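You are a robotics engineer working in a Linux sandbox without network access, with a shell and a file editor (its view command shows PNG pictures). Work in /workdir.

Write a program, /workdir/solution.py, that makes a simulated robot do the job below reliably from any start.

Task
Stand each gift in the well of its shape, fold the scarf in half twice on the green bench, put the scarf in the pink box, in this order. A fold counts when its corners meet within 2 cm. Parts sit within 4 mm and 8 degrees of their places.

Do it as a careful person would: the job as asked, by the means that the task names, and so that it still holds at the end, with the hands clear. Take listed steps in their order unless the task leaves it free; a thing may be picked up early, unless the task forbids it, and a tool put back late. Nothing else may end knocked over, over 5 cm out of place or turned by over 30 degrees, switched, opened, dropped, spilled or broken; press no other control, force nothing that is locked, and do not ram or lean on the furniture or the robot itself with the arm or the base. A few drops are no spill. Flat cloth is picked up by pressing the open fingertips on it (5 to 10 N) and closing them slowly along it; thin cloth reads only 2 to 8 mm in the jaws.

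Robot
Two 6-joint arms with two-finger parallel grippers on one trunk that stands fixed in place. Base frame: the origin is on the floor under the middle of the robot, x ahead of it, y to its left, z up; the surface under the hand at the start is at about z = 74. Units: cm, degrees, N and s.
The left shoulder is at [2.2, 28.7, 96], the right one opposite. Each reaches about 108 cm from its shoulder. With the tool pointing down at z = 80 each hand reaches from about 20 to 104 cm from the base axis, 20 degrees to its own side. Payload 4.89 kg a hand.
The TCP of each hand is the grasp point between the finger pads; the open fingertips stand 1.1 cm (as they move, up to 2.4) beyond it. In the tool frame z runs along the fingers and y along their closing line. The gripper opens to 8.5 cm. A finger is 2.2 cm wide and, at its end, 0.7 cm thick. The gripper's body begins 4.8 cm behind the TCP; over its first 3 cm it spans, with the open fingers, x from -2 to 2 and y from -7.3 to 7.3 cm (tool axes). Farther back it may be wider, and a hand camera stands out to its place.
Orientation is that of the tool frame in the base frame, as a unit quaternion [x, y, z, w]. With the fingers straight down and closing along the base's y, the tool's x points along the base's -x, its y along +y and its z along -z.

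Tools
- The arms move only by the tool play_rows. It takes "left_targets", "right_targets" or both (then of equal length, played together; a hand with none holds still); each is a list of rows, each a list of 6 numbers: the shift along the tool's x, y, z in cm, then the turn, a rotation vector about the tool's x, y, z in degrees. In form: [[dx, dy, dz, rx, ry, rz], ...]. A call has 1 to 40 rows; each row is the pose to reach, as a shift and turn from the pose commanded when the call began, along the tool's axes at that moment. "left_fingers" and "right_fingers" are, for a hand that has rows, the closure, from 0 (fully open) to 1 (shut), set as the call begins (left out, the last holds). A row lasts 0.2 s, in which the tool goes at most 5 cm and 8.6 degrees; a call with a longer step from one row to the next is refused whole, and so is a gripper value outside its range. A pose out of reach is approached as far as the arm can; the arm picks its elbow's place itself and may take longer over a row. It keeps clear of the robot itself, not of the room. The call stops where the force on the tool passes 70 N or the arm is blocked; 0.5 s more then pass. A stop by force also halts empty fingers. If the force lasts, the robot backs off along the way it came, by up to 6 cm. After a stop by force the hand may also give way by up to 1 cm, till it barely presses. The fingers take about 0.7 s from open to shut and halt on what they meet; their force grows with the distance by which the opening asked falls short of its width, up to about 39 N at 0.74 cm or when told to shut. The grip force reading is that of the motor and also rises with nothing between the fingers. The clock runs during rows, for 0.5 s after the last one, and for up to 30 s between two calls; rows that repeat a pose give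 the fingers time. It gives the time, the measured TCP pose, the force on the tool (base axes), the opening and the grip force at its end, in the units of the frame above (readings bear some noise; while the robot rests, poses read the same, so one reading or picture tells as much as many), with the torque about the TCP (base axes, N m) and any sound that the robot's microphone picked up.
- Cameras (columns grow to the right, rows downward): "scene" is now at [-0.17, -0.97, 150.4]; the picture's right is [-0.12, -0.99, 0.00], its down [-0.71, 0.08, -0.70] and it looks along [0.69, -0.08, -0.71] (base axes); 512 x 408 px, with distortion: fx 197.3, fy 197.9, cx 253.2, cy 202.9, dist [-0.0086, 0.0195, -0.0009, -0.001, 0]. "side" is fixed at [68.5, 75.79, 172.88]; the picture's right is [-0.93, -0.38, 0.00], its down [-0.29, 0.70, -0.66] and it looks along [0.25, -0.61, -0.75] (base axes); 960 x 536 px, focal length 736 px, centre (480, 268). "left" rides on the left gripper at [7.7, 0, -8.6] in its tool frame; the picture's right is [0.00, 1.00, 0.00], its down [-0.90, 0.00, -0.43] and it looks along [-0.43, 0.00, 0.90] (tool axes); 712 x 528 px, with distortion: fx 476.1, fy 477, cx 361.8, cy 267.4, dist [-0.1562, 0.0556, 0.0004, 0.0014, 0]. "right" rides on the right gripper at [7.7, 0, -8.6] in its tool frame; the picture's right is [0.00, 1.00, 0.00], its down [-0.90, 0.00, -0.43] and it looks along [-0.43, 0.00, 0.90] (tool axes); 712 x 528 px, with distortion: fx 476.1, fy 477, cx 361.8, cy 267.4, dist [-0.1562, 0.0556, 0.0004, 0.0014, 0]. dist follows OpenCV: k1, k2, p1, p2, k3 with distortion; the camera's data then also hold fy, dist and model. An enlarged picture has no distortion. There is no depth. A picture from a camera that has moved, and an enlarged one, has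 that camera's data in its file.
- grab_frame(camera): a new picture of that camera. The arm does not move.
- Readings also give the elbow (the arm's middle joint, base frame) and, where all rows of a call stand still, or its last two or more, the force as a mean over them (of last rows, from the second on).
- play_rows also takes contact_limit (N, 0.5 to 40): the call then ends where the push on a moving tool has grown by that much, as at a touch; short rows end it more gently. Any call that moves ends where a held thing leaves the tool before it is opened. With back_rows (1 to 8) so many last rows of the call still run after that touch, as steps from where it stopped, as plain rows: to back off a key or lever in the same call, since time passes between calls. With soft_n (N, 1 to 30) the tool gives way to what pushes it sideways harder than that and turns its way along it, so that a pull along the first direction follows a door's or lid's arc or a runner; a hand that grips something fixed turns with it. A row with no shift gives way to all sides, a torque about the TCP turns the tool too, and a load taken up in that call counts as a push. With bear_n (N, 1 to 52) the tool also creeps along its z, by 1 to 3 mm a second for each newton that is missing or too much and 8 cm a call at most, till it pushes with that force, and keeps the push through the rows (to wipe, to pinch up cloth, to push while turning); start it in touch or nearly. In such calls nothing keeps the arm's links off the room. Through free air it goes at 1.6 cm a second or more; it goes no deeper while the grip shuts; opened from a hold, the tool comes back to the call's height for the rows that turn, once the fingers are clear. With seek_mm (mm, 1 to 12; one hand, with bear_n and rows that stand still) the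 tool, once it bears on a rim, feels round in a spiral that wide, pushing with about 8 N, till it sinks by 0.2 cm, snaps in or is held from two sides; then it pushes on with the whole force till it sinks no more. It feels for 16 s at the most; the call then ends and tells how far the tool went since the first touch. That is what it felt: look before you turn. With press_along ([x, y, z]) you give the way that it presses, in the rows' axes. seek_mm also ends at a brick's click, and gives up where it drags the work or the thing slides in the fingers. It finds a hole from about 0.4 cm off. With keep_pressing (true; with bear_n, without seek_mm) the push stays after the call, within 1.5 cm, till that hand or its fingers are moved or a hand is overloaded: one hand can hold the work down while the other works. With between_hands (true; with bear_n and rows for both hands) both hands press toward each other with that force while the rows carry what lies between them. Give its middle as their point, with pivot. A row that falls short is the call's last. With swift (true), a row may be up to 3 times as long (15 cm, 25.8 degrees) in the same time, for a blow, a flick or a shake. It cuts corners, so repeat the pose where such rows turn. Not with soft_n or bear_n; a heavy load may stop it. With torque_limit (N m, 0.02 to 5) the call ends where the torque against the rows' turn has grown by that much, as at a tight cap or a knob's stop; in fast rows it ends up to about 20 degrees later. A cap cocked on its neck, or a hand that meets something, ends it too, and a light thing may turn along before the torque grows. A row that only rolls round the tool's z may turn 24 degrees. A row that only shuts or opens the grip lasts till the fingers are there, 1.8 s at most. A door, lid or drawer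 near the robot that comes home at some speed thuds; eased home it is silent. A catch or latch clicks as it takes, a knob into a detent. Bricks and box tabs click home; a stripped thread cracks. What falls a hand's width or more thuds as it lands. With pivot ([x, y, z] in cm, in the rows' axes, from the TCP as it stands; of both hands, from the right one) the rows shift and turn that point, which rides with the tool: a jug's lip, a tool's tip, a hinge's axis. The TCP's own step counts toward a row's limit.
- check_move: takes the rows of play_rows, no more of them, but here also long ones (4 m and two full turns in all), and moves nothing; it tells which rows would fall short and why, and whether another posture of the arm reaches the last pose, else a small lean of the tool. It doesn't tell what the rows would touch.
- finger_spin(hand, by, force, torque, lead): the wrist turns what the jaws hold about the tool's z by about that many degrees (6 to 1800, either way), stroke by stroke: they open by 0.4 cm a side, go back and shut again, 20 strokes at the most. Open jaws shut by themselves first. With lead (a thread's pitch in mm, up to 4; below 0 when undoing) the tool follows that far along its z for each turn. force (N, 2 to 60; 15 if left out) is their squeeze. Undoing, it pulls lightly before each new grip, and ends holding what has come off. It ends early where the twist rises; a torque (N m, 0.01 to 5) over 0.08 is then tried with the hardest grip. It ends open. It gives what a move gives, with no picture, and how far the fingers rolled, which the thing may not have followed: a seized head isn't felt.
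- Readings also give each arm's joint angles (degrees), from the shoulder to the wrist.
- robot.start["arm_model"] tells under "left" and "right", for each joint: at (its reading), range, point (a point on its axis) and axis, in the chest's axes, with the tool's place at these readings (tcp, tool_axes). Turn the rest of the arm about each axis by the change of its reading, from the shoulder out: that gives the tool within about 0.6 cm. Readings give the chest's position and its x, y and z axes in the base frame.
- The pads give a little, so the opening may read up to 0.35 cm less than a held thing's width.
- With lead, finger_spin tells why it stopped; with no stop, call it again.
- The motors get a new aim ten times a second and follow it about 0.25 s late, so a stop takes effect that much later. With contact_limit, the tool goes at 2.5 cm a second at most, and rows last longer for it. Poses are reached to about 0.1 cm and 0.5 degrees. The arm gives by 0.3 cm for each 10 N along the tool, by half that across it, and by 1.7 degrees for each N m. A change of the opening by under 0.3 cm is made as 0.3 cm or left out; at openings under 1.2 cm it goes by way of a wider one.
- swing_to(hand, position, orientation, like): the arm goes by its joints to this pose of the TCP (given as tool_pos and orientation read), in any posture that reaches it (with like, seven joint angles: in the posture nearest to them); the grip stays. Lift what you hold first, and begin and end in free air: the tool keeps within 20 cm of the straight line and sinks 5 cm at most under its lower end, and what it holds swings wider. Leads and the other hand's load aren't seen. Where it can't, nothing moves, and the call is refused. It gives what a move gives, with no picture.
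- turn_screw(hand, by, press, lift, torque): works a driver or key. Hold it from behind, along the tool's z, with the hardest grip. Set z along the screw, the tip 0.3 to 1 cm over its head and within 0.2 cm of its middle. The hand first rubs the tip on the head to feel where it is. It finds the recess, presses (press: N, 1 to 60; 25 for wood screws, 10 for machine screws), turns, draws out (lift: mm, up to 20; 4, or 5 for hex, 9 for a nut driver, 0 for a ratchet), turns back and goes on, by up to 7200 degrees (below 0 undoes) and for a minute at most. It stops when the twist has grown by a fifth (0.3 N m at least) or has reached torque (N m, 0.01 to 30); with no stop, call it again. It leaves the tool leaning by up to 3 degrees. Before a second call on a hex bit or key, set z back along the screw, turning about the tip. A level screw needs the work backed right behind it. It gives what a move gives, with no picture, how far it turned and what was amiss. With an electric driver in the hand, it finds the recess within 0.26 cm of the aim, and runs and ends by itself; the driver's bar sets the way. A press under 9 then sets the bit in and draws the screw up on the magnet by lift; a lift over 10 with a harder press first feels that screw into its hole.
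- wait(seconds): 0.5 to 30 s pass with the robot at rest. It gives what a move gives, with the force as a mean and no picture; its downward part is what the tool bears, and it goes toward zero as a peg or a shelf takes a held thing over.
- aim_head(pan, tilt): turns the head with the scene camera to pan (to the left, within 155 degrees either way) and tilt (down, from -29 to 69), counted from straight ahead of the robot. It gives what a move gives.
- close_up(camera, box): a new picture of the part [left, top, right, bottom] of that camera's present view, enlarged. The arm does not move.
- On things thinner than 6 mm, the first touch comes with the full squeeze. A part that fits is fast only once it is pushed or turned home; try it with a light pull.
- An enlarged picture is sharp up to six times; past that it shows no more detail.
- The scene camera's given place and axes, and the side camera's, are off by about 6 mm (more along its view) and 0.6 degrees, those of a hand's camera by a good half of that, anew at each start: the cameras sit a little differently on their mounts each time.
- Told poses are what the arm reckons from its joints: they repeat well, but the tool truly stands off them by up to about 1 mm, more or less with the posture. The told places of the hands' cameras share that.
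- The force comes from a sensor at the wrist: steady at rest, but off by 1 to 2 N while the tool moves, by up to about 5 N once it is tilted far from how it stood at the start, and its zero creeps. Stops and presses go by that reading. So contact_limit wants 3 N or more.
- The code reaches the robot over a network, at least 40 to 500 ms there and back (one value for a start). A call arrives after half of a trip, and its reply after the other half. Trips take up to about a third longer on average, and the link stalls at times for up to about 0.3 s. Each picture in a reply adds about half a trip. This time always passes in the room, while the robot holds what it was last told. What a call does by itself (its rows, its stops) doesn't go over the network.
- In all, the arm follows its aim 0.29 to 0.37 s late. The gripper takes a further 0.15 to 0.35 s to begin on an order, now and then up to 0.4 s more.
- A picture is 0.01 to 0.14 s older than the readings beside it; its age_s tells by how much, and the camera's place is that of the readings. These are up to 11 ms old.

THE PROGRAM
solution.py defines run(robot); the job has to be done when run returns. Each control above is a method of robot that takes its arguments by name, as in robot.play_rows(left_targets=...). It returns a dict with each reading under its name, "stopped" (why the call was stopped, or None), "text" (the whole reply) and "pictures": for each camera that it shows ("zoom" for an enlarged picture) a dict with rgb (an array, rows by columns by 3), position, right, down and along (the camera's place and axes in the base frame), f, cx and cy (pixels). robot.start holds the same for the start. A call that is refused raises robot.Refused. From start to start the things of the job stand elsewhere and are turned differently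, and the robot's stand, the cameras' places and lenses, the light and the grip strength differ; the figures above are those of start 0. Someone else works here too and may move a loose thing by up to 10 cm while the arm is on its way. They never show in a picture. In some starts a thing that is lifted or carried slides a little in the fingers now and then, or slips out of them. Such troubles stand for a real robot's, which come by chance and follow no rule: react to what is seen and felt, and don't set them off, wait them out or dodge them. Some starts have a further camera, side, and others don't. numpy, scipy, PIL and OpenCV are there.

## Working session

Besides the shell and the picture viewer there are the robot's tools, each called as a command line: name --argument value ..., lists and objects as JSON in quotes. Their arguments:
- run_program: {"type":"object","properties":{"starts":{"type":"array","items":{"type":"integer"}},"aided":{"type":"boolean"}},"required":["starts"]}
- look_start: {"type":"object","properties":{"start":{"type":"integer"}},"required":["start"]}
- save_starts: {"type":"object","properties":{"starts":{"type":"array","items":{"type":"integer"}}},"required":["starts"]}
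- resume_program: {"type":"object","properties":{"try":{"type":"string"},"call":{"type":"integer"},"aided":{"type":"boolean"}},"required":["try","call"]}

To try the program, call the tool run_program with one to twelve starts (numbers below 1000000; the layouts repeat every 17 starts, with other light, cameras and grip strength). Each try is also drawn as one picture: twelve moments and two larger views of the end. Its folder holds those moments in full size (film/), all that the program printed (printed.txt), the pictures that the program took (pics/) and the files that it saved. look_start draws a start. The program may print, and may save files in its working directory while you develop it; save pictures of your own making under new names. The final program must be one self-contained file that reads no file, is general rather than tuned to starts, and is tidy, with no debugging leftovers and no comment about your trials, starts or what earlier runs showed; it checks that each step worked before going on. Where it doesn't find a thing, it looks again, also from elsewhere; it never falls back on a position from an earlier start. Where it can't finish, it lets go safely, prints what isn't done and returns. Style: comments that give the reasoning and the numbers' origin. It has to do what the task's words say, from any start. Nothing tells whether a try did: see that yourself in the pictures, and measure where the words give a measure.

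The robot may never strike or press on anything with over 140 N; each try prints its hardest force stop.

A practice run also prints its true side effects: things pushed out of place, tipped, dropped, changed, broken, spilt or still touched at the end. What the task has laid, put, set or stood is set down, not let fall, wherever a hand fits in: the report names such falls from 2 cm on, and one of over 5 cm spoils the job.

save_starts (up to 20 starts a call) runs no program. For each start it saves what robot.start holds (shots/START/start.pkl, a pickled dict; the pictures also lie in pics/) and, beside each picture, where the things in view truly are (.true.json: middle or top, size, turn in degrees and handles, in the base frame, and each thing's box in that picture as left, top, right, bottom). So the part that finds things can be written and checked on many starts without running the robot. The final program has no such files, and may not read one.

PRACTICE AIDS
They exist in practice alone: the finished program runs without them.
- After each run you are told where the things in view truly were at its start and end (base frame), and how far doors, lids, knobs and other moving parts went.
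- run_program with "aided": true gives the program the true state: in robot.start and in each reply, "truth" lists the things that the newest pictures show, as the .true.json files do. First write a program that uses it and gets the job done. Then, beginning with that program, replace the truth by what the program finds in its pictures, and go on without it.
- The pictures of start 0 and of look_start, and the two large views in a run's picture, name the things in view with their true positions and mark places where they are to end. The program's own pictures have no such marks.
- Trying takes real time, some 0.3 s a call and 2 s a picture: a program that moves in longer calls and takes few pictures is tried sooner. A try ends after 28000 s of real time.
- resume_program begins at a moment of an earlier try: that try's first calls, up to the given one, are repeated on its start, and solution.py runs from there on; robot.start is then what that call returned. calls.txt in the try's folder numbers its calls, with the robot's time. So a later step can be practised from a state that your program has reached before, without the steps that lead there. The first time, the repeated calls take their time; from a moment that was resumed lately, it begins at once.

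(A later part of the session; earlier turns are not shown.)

View /workdir/v/a.png

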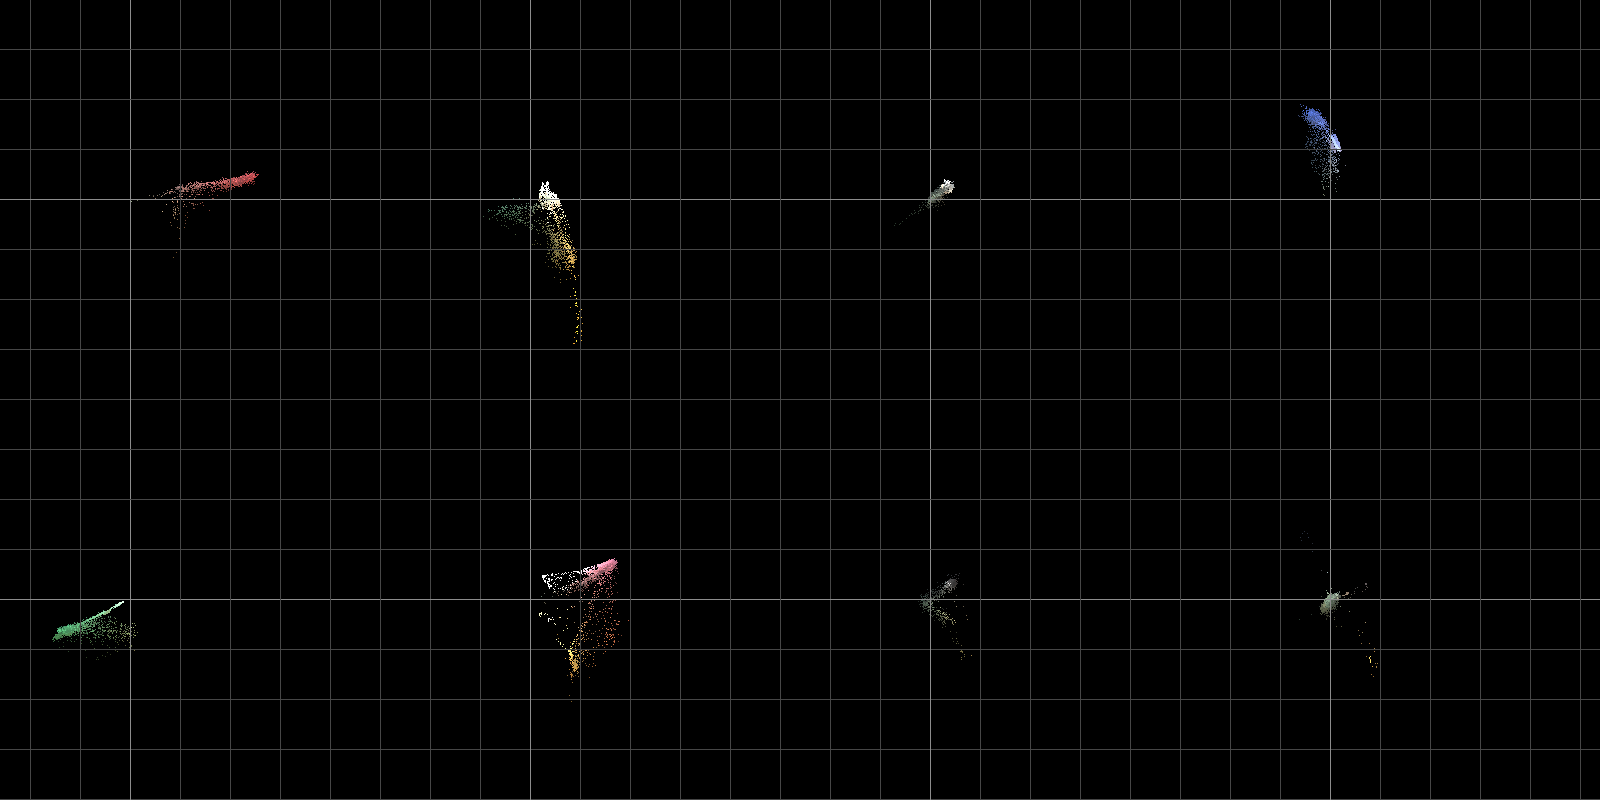

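```bash
cd /workdir && ls && cat src/a_core.py
```

```text
dev
pics
runs
shots
solution.py
src
start0
v
import itertools

import cv2
import numpy as np
from scipy.optimize import least_squares
from scipy.spatial.transform import Rotation

# Lengths are in cm, angles in degrees and forces in N, in the robot's base frame.

UP = np.array([0.0, 0.0, 1.0])
SIDE = {"left": 1, "right": -1}
FULL_OPENING = 8.5


class Trouble(Exception):
    """A step did not work out."""


def turn(axis, angle):
    return Rotation.from_euler(axis, angle, degrees=True)


def heading(angle):
    return turn("z", angle).apply([1.0, 0.0, 0.0])


def wrap(angle, period=360.0):
    return (angle + period / 2) % period - period / 2


class Pose:
    """A place and an orientation; a * b is b, given in a's axes, in the frame that holds a."""

    def __init__(self, p=(0, 0, 0), r=None):
        self.p = np.array(p, float)
        self.r = Rotation.identity() if r is None else r

    def __mul__(self, other):
        return Pose(self.apply(other.p), self.r * other.r)

    def __add__(self, shift):
        return Pose(self.p + shift, self.r)

    def apply(self, points):
        return self.p + self.r.apply(points)

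    def inv(self):
        return Pose(-self.r.inv().apply(self.p), self.r.inv())

    def at_height(self, z):
        return Pose([self.p[0], self.p[1], z], self.r)

    @property
    def yaw(self):
        x = self.r.apply([1, 0, 0])
        return np.degrees(np.arctan2(x[1], x[0]))

    @property
    def tilt(self):
        return np.degrees(np.arccos(np.clip(self.r.apply(UP)[2], -1, 1)))


# ---------------------------------------------------------------- the hands

def fingers_down(yaw=0.0, lean=0.0):
    """At yaw 0 the jaws close along y and the camera is on the robot's side; lean tips the fingers away from it."""
    return turn("z", yaw) * turn("y", -lean) * Rotation.from_quat([0, 1, 0, 0])


def tip_length(opening):
    """How far the fingertips stand beyond the TCP; measured by touching the bench at these openings."""
    return np.interp(opening, [0, 1.7, 3.0, 4.3, 6.4, 8.5], [2.44, 2.42, 2.37, 2.22, 1.8, 1.1])


def tips_at(point, rotation, opening=0.0):
    """The TCP pose that puts the middle between the fingertips at this point."""
    return Pose(np.asarray(point, float) - rotation.apply(UP) * tip_length(opening), rotation)


def camera_at(point, yaw=0.0, slant=0.0):
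    """The TCP pose that puts the hand's camera at this point, looking `slant` ahead of straight down."""
    rotation = fingers_down(yaw, slant - 25.5)      # on its mount the camera slants by 25.5 degrees
    return Pose(np.asarray(point, float) - rotation.apply([7.7, 0, -8.6]), rotation)


class Arms:
    """Moves the hands along straight lines between poses and keeps the newest readings."""

    def __init__(self, robot):
        self.robot = robot
        self.now = robot.start

    def pose(self, hand):
        return Pose(self.now[hand + "_tool_pos"], Rotation.from_quat(self.now[hand + "_orientation"]))

    def opening(self, hand):
        return self.now[hand + "_grip_width"]

    def rows(self, hand, poses):
        back = self.pose(hand).inv()
        steps = [back * pose for pose in poses]
        return [[float(v) for v in (*s.p, *s.r.as_rotvec(degrees=True))] for s in steps]

    def move(self, paths, step=4.5, swing=8.0, opening=None, **options):
        """Takes each hand through its list of poses, at `step` cm and `swing` degrees a row at most.

        A pose given twice is a short halt, which keeps the lagging arm from cutting that corner.
        Returns why the move was stopped, or None.
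        """
        last = {hand: self.pose(hand) for hand in paths}
        poses = {hand: [] for hand in paths}
        for goals in zip(*paths.values()):
            legs = {hand: last[hand].inv() * goal for hand, goal in zip(paths, goals)}
            count = max(max(np.linalg.norm(leg.p) / step, np.degrees(leg.r.magnitude()) / swing) for leg in legs.values())
            count = max(1, int(np.ceil(count)))
            for hand, leg in legs.items():
                for share in np.arange(1, count + 1) / count:
                    poses[hand].append(last[hand] * Pose(leg.p * share, Rotation.from_rotvec(leg.r.as_rotvec() * share)))
                last[hand] = poses[hand][-1]
        if opening is not None:
            options.update({hand + "_fingers": float(np.clip(1 - opening / FULL_OPENING, 0, 1)) for hand in paths})
        for first in range(0, len(poses[hand]), 40):            # a call takes 40 rows
            targets = {hand + "_targets": self.rows(hand, poses[hand][first:first + 40]) for hand in paths}
            self.now = self.robot.play_rows(**targets, **options)
            if self.now["stopped"]:
                break
        return self.now["stopped"]

    def go(self, paths, **options):
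        """A move through free air: nothing may stop it, and it has to arrive."""
        stopped = self.move(paths, **options)
        if stopped:
            raise Trouble("a move was stopped: " + stopped)
        for hand, path in paths.items():
            if np.linalg.norm(self.pose(hand).p - path[-1].p) > 2.0:
                raise Trouble(f"the {hand} hand did not get to {np.round(path[-1].p)}")

    def settle(self, hand, goal):
        """Poses are reached to 1 mm but told to 0.1 mm, so what is left over can be taken out."""
        for _ in range(3):
            left_over = self.pose(hand).inv() * goal
            if np.linalg.norm(left_over.p) < 0.035 and np.degrees(left_over.r.magnitude()) < 0.5:
                return
            self.go({hand: [goal, goal]})

    def set_jaws(self, hands, opening):
        self.move({hand: [self.pose(hand)] for hand in hands}, opening=opening)

    def touch(self, hand, depth):
        """Goes down slowly by `depth` at most, till the tool meets something."""
        if not self.move({hand: [self.pose(hand) + -depth * UP]}, step=0.3, contact_limit=3.5):
            raise Trouble(f"the {hand} hand met no surface")

    def reaches(self, hand, poses):
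        answer = self.robot.check_move(**{hand + "_targets": self.rows(hand, poses)})
        return "every row is in reach" in answer["text"]


# ---------------------------------------------------------------- pictures

class View:
    """A picture with its camera. `mount` is how the camera sits off its told place: shift and turn in its own axes."""

    def __init__(self, picture, mount=np.zeros(6)):
        self.picture = picture
        told = np.array([picture["right"], picture["down"], picture["along"]], float)
        self.origin = np.array(picture["position"], float) + mount[:3] @ told
        self.axes = Rotation.from_rotvec(mount[3:], degrees=True).as_matrix() @ told
        self.focal = np.array([picture["f"], picture.get("fy") or picture["f"]])
        self.centre = np.array([picture["cx"], picture["cy"]])
        self.lens = np.zeros(5) if picture.get("dist") is None else np.array(picture["dist"], float)
        self.size = np.array(picture["rgb"].shape[1::-1])
        self._tones = None

    @property
    def tones(self):
        """Log colours: in them shade, exposure and a colour cast are mere offsets."""
        if self._tones is None:
            self._tones = np.log(cv2.GaussianBlur(self.picture["rgb"].astype(np.float32), (0, 0), 0.8) + 8)
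        return self._tones

    def project(self, points):
        local = (np.asarray(points) - self.origin) @ self.axes.T
        x, y = np.moveaxis(np.clip(local[..., :2] / np.maximum(local[..., 2:], 0.1), -3, 3), -1, 0)
        k1, k2, p1, p2, k3 = self.lens
        rr = x * x + y * y
        scale = 1 + rr * (k1 + rr * (k2 + rr * k3))
        bent = [x * scale + 2 * p1 * x * y + p2 * (rr + 2 * x * x), y * scale + p1 * (rr + 2 * y * y) + 2 * p2 * x * y]
        return self.centre + self.focal * np.stack(bent, -1)

    def shows(self, pixels, margin=3):
        return ((pixels > margin) & (pixels < self.size - 1 - margin)).all(-1)


def sample(image, pixels):
    """The image's values at these (column, row) places, in an array of their shape."""
    flat = pixels.reshape(-1, 2).astype(np.float32)
    count, width = len(flat), 1024                              # remap wants a 2-D list of places
    grid = np.resize(flat, (-(-count // width), width, 2))
    values = cv2.remap(image, grid, None, cv2.INTER_LINEAR, borderMode=cv2.BORDER_REPLICATE)
    return values.reshape((-1,) + image.shape[2:])[:count].reshape(pixels.shape[:-1] + image.shape[2:])


def plan_grid(centre, half, pitch):
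    """Points of a level plane round `centre`: x grows with the row, y with the column."""
    xs, ys = (np.arange(-round(h / pitch), round(h / pitch) + 1) * pitch for h in half)
    return np.stack(np.meshgrid(xs, ys, [0.0], indexing="ij"), -1)[:, :, 0] + centre


def across(view, points, outward):
    """Pixels of edge points, and the picture's direction across each edge. `outward` leads off the edge in space."""
    pixels = view.project(points)
    return pixels, unit(view.project(points + 0.01 * outward) - pixels)


def unit(vectors):
    return vectors / np.maximum(np.linalg.norm(vectors, axis=-1, keepdims=True), 1e-9)


def edge_normals(view, points, along):
    """Pixels of points on edges that run `along`, and the unit normals to these edges in the picture."""
    pixels = view.project(points)
    tangent = unit(view.project(points + 0.01 * along) - pixels)
    return pixels, tangent[..., ::-1] * [1, -1]


def strongest_step(view, pixels, normals, reach, strength):
    """Looks `reach` pixels either way along each normal for the strongest step in tone.

    Returns where it is, to a fraction of a pixel, and how strong; `strength` rates the changes in tone.
    """
    offsets = np.arange(-reach - 1.5, reach + 1.6, 0.5)
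    tones = sample(view.tones, pixels[:, None] + normals[:, None] * offsets[:, None])
    steps = strength(tones[:, 4:] - tones[:, :-4])
    best, each = steps[:, 1:-1].argmax(1) + 1, np.arange(len(pixels))
    before, peak, after = steps[each, best - 1], steps[each, best], steps[each, best + 1]
    offset = offsets[best + 2] + 0.25 * np.clip((before - after) / np.minimum(before - 2 * peak + after, -1e-6), -1, 1)
    return pixels + normals * offset[:, None], peak * view.shows(pixels, reach + 2)


# ---------------------------------------------------------------- shapes

def rectangle(x, y, bevel=0.0):
    """Outlines run anticlockwise, seen from above."""
    half = np.array([[x / 2, y / 2 - bevel], [x / 2 - bevel, y / 2], [bevel - x / 2, y / 2], [-x / 2, y / 2 - bevel]])
    corners = np.vstack([half, -half])
    return corners if bevel else corners[::2]


def oval(x, y, sides=16):
    angles = np.arange(sides) * 2 * np.pi / sides
    return np.c_[-np.sin(angles) * x / 2, np.cos(angles) * y / 2]


def along_outline(outline, z, pitch):
    """Points about `pitch` apart on a level outline, and its direction at each."""
    points, directions = [], []
    for a, b in zip(outline, np.roll(outline, -1, 0)):
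        count = max(1, int(np.linalg.norm(b - a) / pitch))
        points += [[*(a + (b - a) * share), z] for share in (np.arange(count) + 0.5) / count]
        directions += [[*unit(b - a), 0.0]] * count
    return np.array(points), np.array(directions)
```

```bash
cd /workdir && cat src/b_box.py src/c_gifts.py
```

```text
# ---------------------------------------------------------------- the pink box
# Its frame stands on the bench under its middle, with y along its length, away from the wells.
# All sizes were measured in pictures from several sides.

BOX_SIZE = (24.5, 36.7)
BOX_RIM, BOX_FLOOR, INSERT_TOP, WELL_FLOOR = 3.0, 0.4, 2.2, 1.2     # heights over the bench
INSERT_EDGE = -6.0                                                  # the insert fills the box up to this y
COMPARTMENT = np.array([0.0, 6.0, BOX_FLOOR])                       # middle of the rest, 24 cm square
WELLS = {   # middle and rim; each rim stands 1.2 mm off its gift
    "locket box": ((-8.7, -9.36), oval(3.04, 4.44)),
    "scarf ring": ((-2.9, -9.36), oval(2.44, 2.44)),
    "pill box": ((2.9, -9.36), oval(3.44, 3.44)),
    "ring box": ((8.7, -9.36), rectangle(3.84, 3.84)),
    "brooch box": ((-5.8, -14.76), oval(4.27, 4.27, 6)),
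    "lipstick case": ((0.0, -14.76), rectangle(2.34, 2.34)),
    "scent bottle": ((5.8, -14.76), rectangle(2.04, 4.04)),
}
BENCH_GREEN, BOX_PINK, INSERT_CREAM, WELL_SHADE = (80, 110, 85), (210, 170, 170), (190, 178, 155), (125, 116, 100)


def brightness_and_tint(tones):
    """Tints count double: unlike brightness, they do not change in the shade of an arm."""
    mean = tones.mean(-1, keepdims=True)
    return (0.5 * mean + 2.0 * (tones - mean)).astype(np.float32)


def box_drawing(pitch):
    """The box from above, with a strip of bench round it."""
    grid = plan_grid(np.zeros(3), np.array(BOX_SIZE) / 2 + 2.5, pitch)
    drawing = np.full(grid.shape, BENCH_GREEN, np.uint8)

    def paint(outline, colour):
        corners = (outline - grid[0, 0, :2])[:, ::-1] / pitch
        cv2.fillPoly(drawing, [np.int32(corners * 16)], colour, cv2.LINE_AA, 4)

    paint(rectangle(*BOX_SIZE), BOX_PINK)
    paint(rectangle(23.8, 12.0) + [0, INSERT_EDGE - 6.0], INSERT_CREAM)
    for middle, rim in WELLS.values():
        paint(rim + middle, WELL_SHADE)
    return brightness_and_tint(np.log(drawing + 8.0))


def match_box(view, middle, half, pitch, yaws):
    """Slides and turns the drawing over the picture. Returns the best pose and its correlation."""
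    drawing = box_drawing(pitch)
    tones = brightness_and_tint(view.tones)
    level = plan_grid(np.zeros(3), np.add(half, np.array(drawing.shape[:2]) * pitch / 2), pitch)
    best = (-1.0, None)
    for yaw in yaws:
        grid = turn("z", yaw).apply(level.reshape(-1, 3)).reshape(level.shape) + middle
        scores = cv2.matchTemplate(sample(tones, view.project(grid + INSERT_TOP * UP)), drawing, cv2.TM_CCOEFF_NORMED)
        _, score, _, (column, row) = cv2.minMaxLoc(scores)
        if score > best[0]:
            best = (score, Pose(grid[row + len(drawing) // 2, column + drawing.shape[1] // 2], turn("z", yaw)))
    return best[1], best[0]


def fit_wells(pictures, box, mount, names, calibrate=False):
    """Lays the rims of these wells on the pictures' edges.

    With `calibrate` the camera's mount is fitted as well, which takes views from several sides.
    Returns the box, the mount and the share of the rims that was found in its place.
    """
    rims = [along_outline(WELLS[name][1] + WELLS[name][0], INSERT_TOP, 0.3) for name in names]
    points, along = (np.vstack(part) for part in zip(*rims))

    def unpack(x):
        return Pose(box.p + [x[0], x[1], 0], turn("z", x[2]) * box.r), x[3:] if calibrate else mount

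    def misses(x):
        pose, guess = unpack(x)
        off = [((View(picture, guess).project(pose.apply(points)) - found) * normals).sum(1)[clear]
               for picture, (found, normals, clear) in zip(pictures, edges)]
        return np.concatenate(off + [x * 0.5])      # a weak pull to the told values fixes what no view shows

    x = np.r_[0.0, 0.0, 0.0, mount if calibrate else []]
    for reach in (0.7, 0.45, 0.25, 0.12, 0.08):
        pose, guess = unpack(x)
        edges = []
        for view in (View(picture, guess) for picture in pictures):
            pixels, normals = edge_normals(view, pose.apply(points), pose.r.apply(along))
            scale = view.focal[0] / np.linalg.norm(pose.apply(points).mean(0) - view.origin)
            # Seen from above these normals point into the well, which is darker than the insert's top.
            found, step = strongest_step(view, pixels, normals, max(2, round(reach * scale)), lambda d: -d.mean(-1))
            edges.append((found, normals, step > 0.025))
        fit = least_squares(misses, x, loss="cauchy", f_scale=max(0.5, 4 * reach))
        x = fit.x
    return (*unpack(x), (np.abs(fit.fun[:-len(x)]) < 1.2).sum() / (len(points) * len(pictures)))


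# ---------------------------------------------------------------- the gifts

class Gift:
    """A prism with bevelled ends. Its frame is in the middle of its foot, turned as it stands in its well."""

    def __init__(self, name, outline, size, body, height, bevel, grips, grip_height):
        self.name, self.height, self.grips, self.grip_height = name, height, grips, grip_height
        levels = [(0.1, 0.0), (0.0, 0.15), (0.0, body - bevel), (bevel, body)]
        self.rings = np.array([[[x, y, z] for x, y in outline(*np.subtract(size, 2 * inset))] for inset, z in levels])
        self.hull = np.vstack([along_outline(outline(*size), z, 0.4)[0] for z in (0.0, body / 2, body)] + [[[0, 0, height]]])


ANY_WAY = range(0, 180, 15)
GIFTS = [   # grips: (width, the directions in which the jaws may close on it)
    Gift("ring box", lambda x, y: rectangle(x, y, 0.3), (3.6, 3.6), 3.0, 3.0, 0.25, [(3.6, (0, 90))], 1.3),
    Gift("pill box", oval, (3.2, 3.2), 2.4, 2.4, 0.15, [(3.2, ANY_WAY)], 1.3),
    Gift("scarf ring", oval, (2.2, 2.2), 2.4, 2.4, 0.05, [(2.2, ANY_WAY)], 1.3),
    Gift("locket box", oval, (2.8, 4.2), 2.6, 2.6, 0.35, [(2.8, (0,)), (4.2, (90,))], 1.3),
    Gift("brooch box", lambda x, y: oval(x, y, 6), (4.0, 4.0), 2.7, 2.7, 0.3, [(3.46, (0, 60, 120))], 1.3),
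    Gift("scent bottle", lambda x, y: rectangle(x, y, 0.3), (1.8, 3.8), 3.25, 4.3, 0.25, [(1.8, (0,)), (3.8, (90,))], 1.3),
    Gift("lipstick case", lambda x, y: rectangle(x, y, 0.15), (2.1, 2.1), 6.4, 6.4, 0.1, [(2.1, (0, 90))], 3.3),
]


def hand_clearance(pose, opening, points):
    """The least distance from the gripper to these points."""
    local = pose.inv().apply(points)
    behind = tip_length(opening) - local[:, 2]
    half_x = np.interp(behind, [0, 3.5, 5, 7.2, 9], [1.1, 1.2, 1.5, 2.0, 3.8])
    half_y = opening / 2 + np.interp(behind, [0, 1.3, 3.7, 5.5, 9], [0.8, 1.0, 2.2, 3.2, 3.4])
    gaps = np.c_[np.abs(local[:, 0]) - half_x, np.abs(local[:, 1]) - half_y, -behind]
    return np.linalg.norm(np.maximum(gaps, 0), axis=1).min()
```

```bash
cd /workdir && cat dev/hook.py dev/g1.py dev/data.py dev/lib.py dev/mont.py; ls dev runs
```

```text
# ======================= development only
import pickle as _pk, builtins as _b
_log=open('log.txt','w')
def log(*a): _b.print(*a,file=_log,flush=True)
np.set_printoptions(precision=2,suppress=True,linewidth=200)
class Rec:
    def __init__(s,robot): s.r=robot; s.start=robot.start; s.Refused=robot.Refused; s.n=0; s.truth={t['name']:t for t in robot.start.get('truth',[]) if 'top' not in t}; s.last=robot.start; s.tag=''; s.k=0
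    def __getattr__(s,name):
        f=getattr(s.r,name)
        def g(**kw):
            rep=f(**kw); s.n+=1
            if 'right_tool_pos' in rep and name!='check_move':
                s.last=rep
                if rep['stopped'] and 'as much as was asked' not in rep['stopped']: log('   STOP call',s.n,rep['clock'],rep['stopped'])
                x=[l for l in rep['text'].split('\n') if 'sound' in l or 'hear' in l or 'thud' in l]
                if x: log('   SOUND',s.n,x)
            if rep.get('pictures'):
                s.seen={t['name']:t for t in rep.get('truth',[]) if 'top' not in t}; s.truth.update(s.seen)
                p=dict(list(rep['pictures'].values())[0]); p['rgb']=cv2.imencode('.png',p['rgb'][...,::-1])[1]
                import sys; fr=sys._getframe(1); chain=[]
                while fr and len(chain)<4: chain.append(fr.f_code.co_name); fr=fr.f_back
                job=getattr(s,'job',None)
                _pk.dump({'pic':p,'truth':rep.get('truth'),'call':s.n,'tag':s.tag,'chain':chain,'last':{k:v for k,v in s.last.items() if k not in('pictures','truth','arm_model')},
                          'mount':getattr(job,'mount',None),'bench':getattr(job,'bench',None)},open('p%03d.pkl'%s.k,'wb')); s.k+=1
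            return rep
        return g

def true_pose(t):
    c=np.array(t['centre']); return Pose([c[0],c[1],t['foot_top_z'][0]],turn('z',t['yaw']+90))
class Job:
    def __init__(s,robot):
        s.robot=robot; s.arms=Arms(robot); s.mount=np.zeros(6); s.bench=74.0; robot.job=s
    def look(s,tag=''):
        s.robot.tag=tag; return View(s.robot.grab_frame(camera='right')['pictures']['right'],s.mount)
    def vantage(s,point,height,yaw=0,slant=0):
        for sl in range(slant,50,8):
            p=camera_at(point+height*UP-heading(yaw)*height*np.tan(np.radians(sl)),yaw,sl)
            if s.arms.reaches('right',[p]): return p
        raise Trouble('no vantage')
    def survey(s):
        A=s.arms
        box,sc=match_box(View(s.robot.start['pictures']['scene']),[85,-10,74],(45,45),1.0,range(0,360,8))
        A.go({'left':[Pose([50,45,103],fingers_down())],'right':[s.vantage(box.apply([-3,-6,0]),36,0,8)]*2})
        v=s.look('box'); box,sc=match_box(v,box.p,(6,6),.4,np.arange(-12,13,2)+box.yaw); log('box',box.p,box.yaw,sc)
        pics=[v.picture]
        spot=box.apply(COMPARTMENT+[-5,0,0])
        A.go({'right':[tips_at(spot+6*UP,fingers_down(),8.5),tips_at(spot+1.5*UP,fingers_down(),8.5)]}); A.touch('right',3.5)
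        s.bench=A.pose('right').p[2]-tip_length(8.5)-BOX_FLOOR; log('bench',s.bench,A.now['right_wrist_force']); box=box.at_height(s.bench)
        A.go({'right':[A.pose('right')+8*UP]})
        for yaw,at in ((90,[-1,-15.5,0]),(0,[-5,-12,0]),(-90,[-4,-8.5,0])):
            A.go({'right':[Pose(box.apply(np.add(at,[0,0,15])),fingers_down(yaw))]*2}); pics.append(s.look('cal').picture)
        s.box,s.mount,q=fit_wells(pics,box,s.mount,list(WELLS),True); log('cal',s.box.p,s.box.yaw,s.mount,q)
        for at in ([-13,-22,0],[-18,10,0]):
            A.go({'right':[s.vantage(s.box.apply(at),38)]*2}); s.look('survey')
    def obstacles(s,but):
        P=[s.box.apply(along_outline(rectangle(*BOX_SIZE)-0,BOX_RIM,.5)[0]),s.box.apply(along_outline(rectangle(24,36.2),BOX_RIM,.5)[0])]
        return np.vstack(P+[s.at[g.name].apply(g.hull) for g in GIFTS if g is not but and g.name in s.at])
    def well(s,g): return s.box*Pose([*WELLS[g.name][0],WELL_FLOOR])
    def hold(s,g,at,width,way,lean):
        yaw=wrap(at.yaw+way-90,180)
        return tips_at(at.p+(g.grip_height+1.1*np.sin(np.radians(lean)))*UP,fingers_down(yaw,lean),width)
    def plan(s,g):
        ob=s.obstacles(g); out=[]
        for k,(width,ways) in enumerate(g.grips):
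            for lean in (0,16):
                def opts(at,spare): 
                    o=[(h,hand_clearance(h,width+spare,ob)) for h in (s.hold(g,at,width,w,lean) for w in ways)]
                    return sorted(o,key=lambda e:-min(e[1],.8)+abs(wrap(e[0].yaw-180))/1000)
                pick=opts(s.at[g.name],1.4)[0]
                for put in opts(s.well(g),.8)[:3]: out.append((min(pick[1],put[1]+.3,.6)-.35*k-lean*.005,width,lean,pick[0],put[0],pick[1],put[1]))
        for o in sorted(out,key=lambda o:-o[0]):
            if s.arms.reaches('right',[o[4]+[2,0,6]]): return o
    def transfer(s,g):
        A=s.arms; R=s.robot; H='right'
        for _ in range(3):
            o=s.plan(g); hover=o[3].at_height(s.bench+7.6+2.3)
            high=max(A.pose(H).p[2],hover.p[2])
            A.go({H:[A.pose(H).at_height(high),hover,hover,hover]},opening=o[1]+1.4)
            s.look('hover '+g.name); old=s.at[g.name]; s.at.update({n:true_pose(t) for n,t in R.seen.items() if n in WELLS})
            if np.linalg.norm(old.p-s.at[g.name].p)<1 and g.name in R.seen: break
            log('MOVED',g.name,old.p,s.at[g.name].p,g.name in R.seen)
            if g.name not in R.seen:
                A.go({H:[s.vantage(old.p,38)]*2}); s.look('refind'); s.at.update({n:true_pose(t) for n,t in R.seen.items() if n in WELLS})
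        _,width,lean,pick,put,c1,c2=s.plan(g); log(g.name,'t',A.now['clock'],'w',width,'lean',lean,'yaws',round(wrap(pick.yaw-180)),round(wrap(put.yaw-180)),'clear',round(c1,2),round(c2,2))
        A.go({H:[pick.at_height(hover.p[2])]*2})
        st=A.move({H:[pick]},step=1,contact_limit=6)
        if st: log('  stopped going down',A.pose(H).p-pick.p)
        A.settle(H,pick)
        A.set_jaws([H],width-1.2); log('  grip',A.opening(H),A.now['right_grasp_force'],A.now['right_wrist_force'],A.pose(H).p-pick.p)
        def inhand(tag):
            v=s.look(tag+' '+g.name); t=R.seen.get(g.name)
            if t: log('  ',tag,'centre in hand',A.pose(H).inv().apply(t['centre']),'tilt',t['tilt'],'yaw',round(wrap(t['yaw']-A.pose(H).yaw,180)),'w',A.opening(H))
            return v
        inhand('gripped')
        ob=s.obstacles(g); a,b=pick.p[:2],put.p[:2]; t=np.clip((ob[:,:2]-a)@(b-a)/((b-a)@(b-a)),0,1); d=np.linalg.norm(ob[:,:2]-a-t[:,None]*(b-a),axis=1)
        top=max(ob[d<5.5,2].max(),s.bench+3)+.9; up=pick+(top-s.bench)*UP; over=put+(top-s.well(g).p[2])*UP
        if A.move({H:[up,up,up,over,over]},step=3): s.look('lost '+g.name); return False
        v=inhand('over'); free=[n for n in WELLS if n not in s.done]
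        b2,_,q=fit_wells([v.picture],s.box,s.mount,free); log('   box',b2.p-s.box.p,round(b2.yaw-s.box.yaw,2),round(q,2))
        above=put+1.5*UP
        if A.move({H:[above,above]},step=1): s.look('lost '+g.name); return False
        A.settle(H,above)
        st=A.move({H:[put+-.3*UP]},step=.2,contact_limit=4); log('   in',bool(st),A.pose(H).p-put.p,A.now['right_wrist_force'])
        A.set_jaws([H],width+.8)
        A.go({H:[A.pose(H)+1.5*UP,put.at_height(s.bench+10.5)]},step=2); s.look('placed '+g.name); t=R.seen.get(g.name)
        if t: s.at[g.name]=true_pose(t); log('   placed',s.at[g.name].p-s.well(g).p,t['yaw'],t['tilt'])
        s.done.append(g.name); return True
def run(robot):
    R=Rec(robot); J=Job(R); J.survey(); J.at={n:true_pose(t) for n,t in R.truth.items() if n in WELLS}; J.done=[]
    for g in GIFTS:
        try:
            if not J.transfer(g):
                log('LOST',R.seen.get(g.name)); A=J.arms; A.go({'right':[A.pose('right').at_height(95)]},opening=8.5); J.look('after loss'); log(R.seen.get(g.name))
        except Trouble as e: log('TROUBLE',e); J.arms.move({'right':[J.arms.pose('right').at_height(95)]},opening=8.5)
    J.arms.go({'right':[J.vantage(J.box.apply([-2,-12,0]),26,0,10)]*2},opening=8.5); J.look('final'); log('end',J.arms.now['clock'])
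import pickle,glob,cv2,numpy as np
def load(f):
    d=pickle.load(open(f,'rb')); d['pic']['rgb']=cv2.imdecode(d['pic']['rgb'],1)[...,::-1].copy(); d['file']=f
    d['T']={t['name']:t for t in d['truth'] or [] if 'top' not in t}; return d
def each(pat,tag=''):
    for f in sorted(glob.glob(f'/workdir/runs/{pat}/p[0-9]*.pkl')):
        d=pickle.load(open(f,'rb'))
        if d['tag'].startswith(tag): yield load(f)
def sheet(ims,cols,w,out='/workdir/v/a.png'):
    h=int(w*ims[0].shape[0]/ims[0].shape[1]); ims=[cv2.resize(i,(w,h),interpolation=cv2.INTER_AREA) for i in ims]; ims+=[ims[0]*0]*(-len(ims)%cols)
    cv2.imwrite(out,np.vstack([np.hstack(ims[i:i+cols]) for i in range(0,len(ims),cols)])[...,::-1])
import sys; sys.path.insert(0,'/workdir/dev'); from data import *
for f in ('a_core','b_box','c_gifts'): exec(open(f'/workdir/src/{f}.py').read())
np.set_printoptions(precision=2,suppress=True,linewidth=200)
G={g.name:g for g in GIFTS}
def true_pose(t):
    c=np.array(t['centre']); return Pose([c[0],c[1],t['foot_top_z'][0]],turn('z',t['yaw']+90))
def tool(d): return Pose(d['last']['right_tool_pos'],Rotation.from_quat(d['last']['right_orientation']))
RUNS=[r.split('/')[-1] for r in sorted(glob.glob('/workdir/runs/020*'))+['019_start0']]
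def boxof(r):
    for d in each(r,'box'): 
        c=d['T']['pink box']['centre']; return Pose([c[0],c[1],74]),d
import sys,cv2,numpy as np
def mont(files,out,cols,w=None):
    ims=[cv2.imread(f) if isinstance(f,str) else f for f in files]
    ims=[i for i in ims if i is not None]
    if w: ims=[cv2.resize(i,(w,int(i.shape[0]*w/i.shape[1])),interpolation=cv2.INTER_AREA if w<i.shape[1] else cv2.INTER_CUBIC) for i in ims]
    H=max(i.shape[0] for i in ims); W=max(i.shape[1] for i in ims)
    rows=(len(ims)+cols-1)//cols
    o=np.zeros((rows*H,cols*W,3),np.uint8)
    for k,i in enumerate(ims):
        o[k//cols*H:k//cols*H+i.shape[0],k%cols*W:k%cols*W+i.shape[1]]=i
    cv2.imwrite(out,o)
if __name__=='__main__':
    mont(sys.argv[4:],sys.argv[1],int(sys.argv[2]),int(sys.argv[3]))
dev:
base.py
cl.py
counter
data.py
e1.py
e10.py
e11.py
e12.py
e13.py
e14.py
e2.py
e3.py
e4.py
e5.py
e6.py
e7.py
e8.py
e9.py
g1.py
hook.py
lib.py
m1.py
m2.py
mont.py
summ.py
t1.py
t2.py

runs:
002_start0
003_start0
004_start0
004_start17
005_start34
005_start51
005_start68
005_start85
006_start19
006_start2
007_start19
007_start2
008_start2
009_start2
010_start19
010_start2
010_start36
010_start53
011_start19
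011_start2
012_start2
013_start2
014_start2
015_start2
016_start2
017_start2
018_start2
019_start0
019_start6
020_start109
020_start1201
020_start20
020_start38
020_start6
020_start8
```

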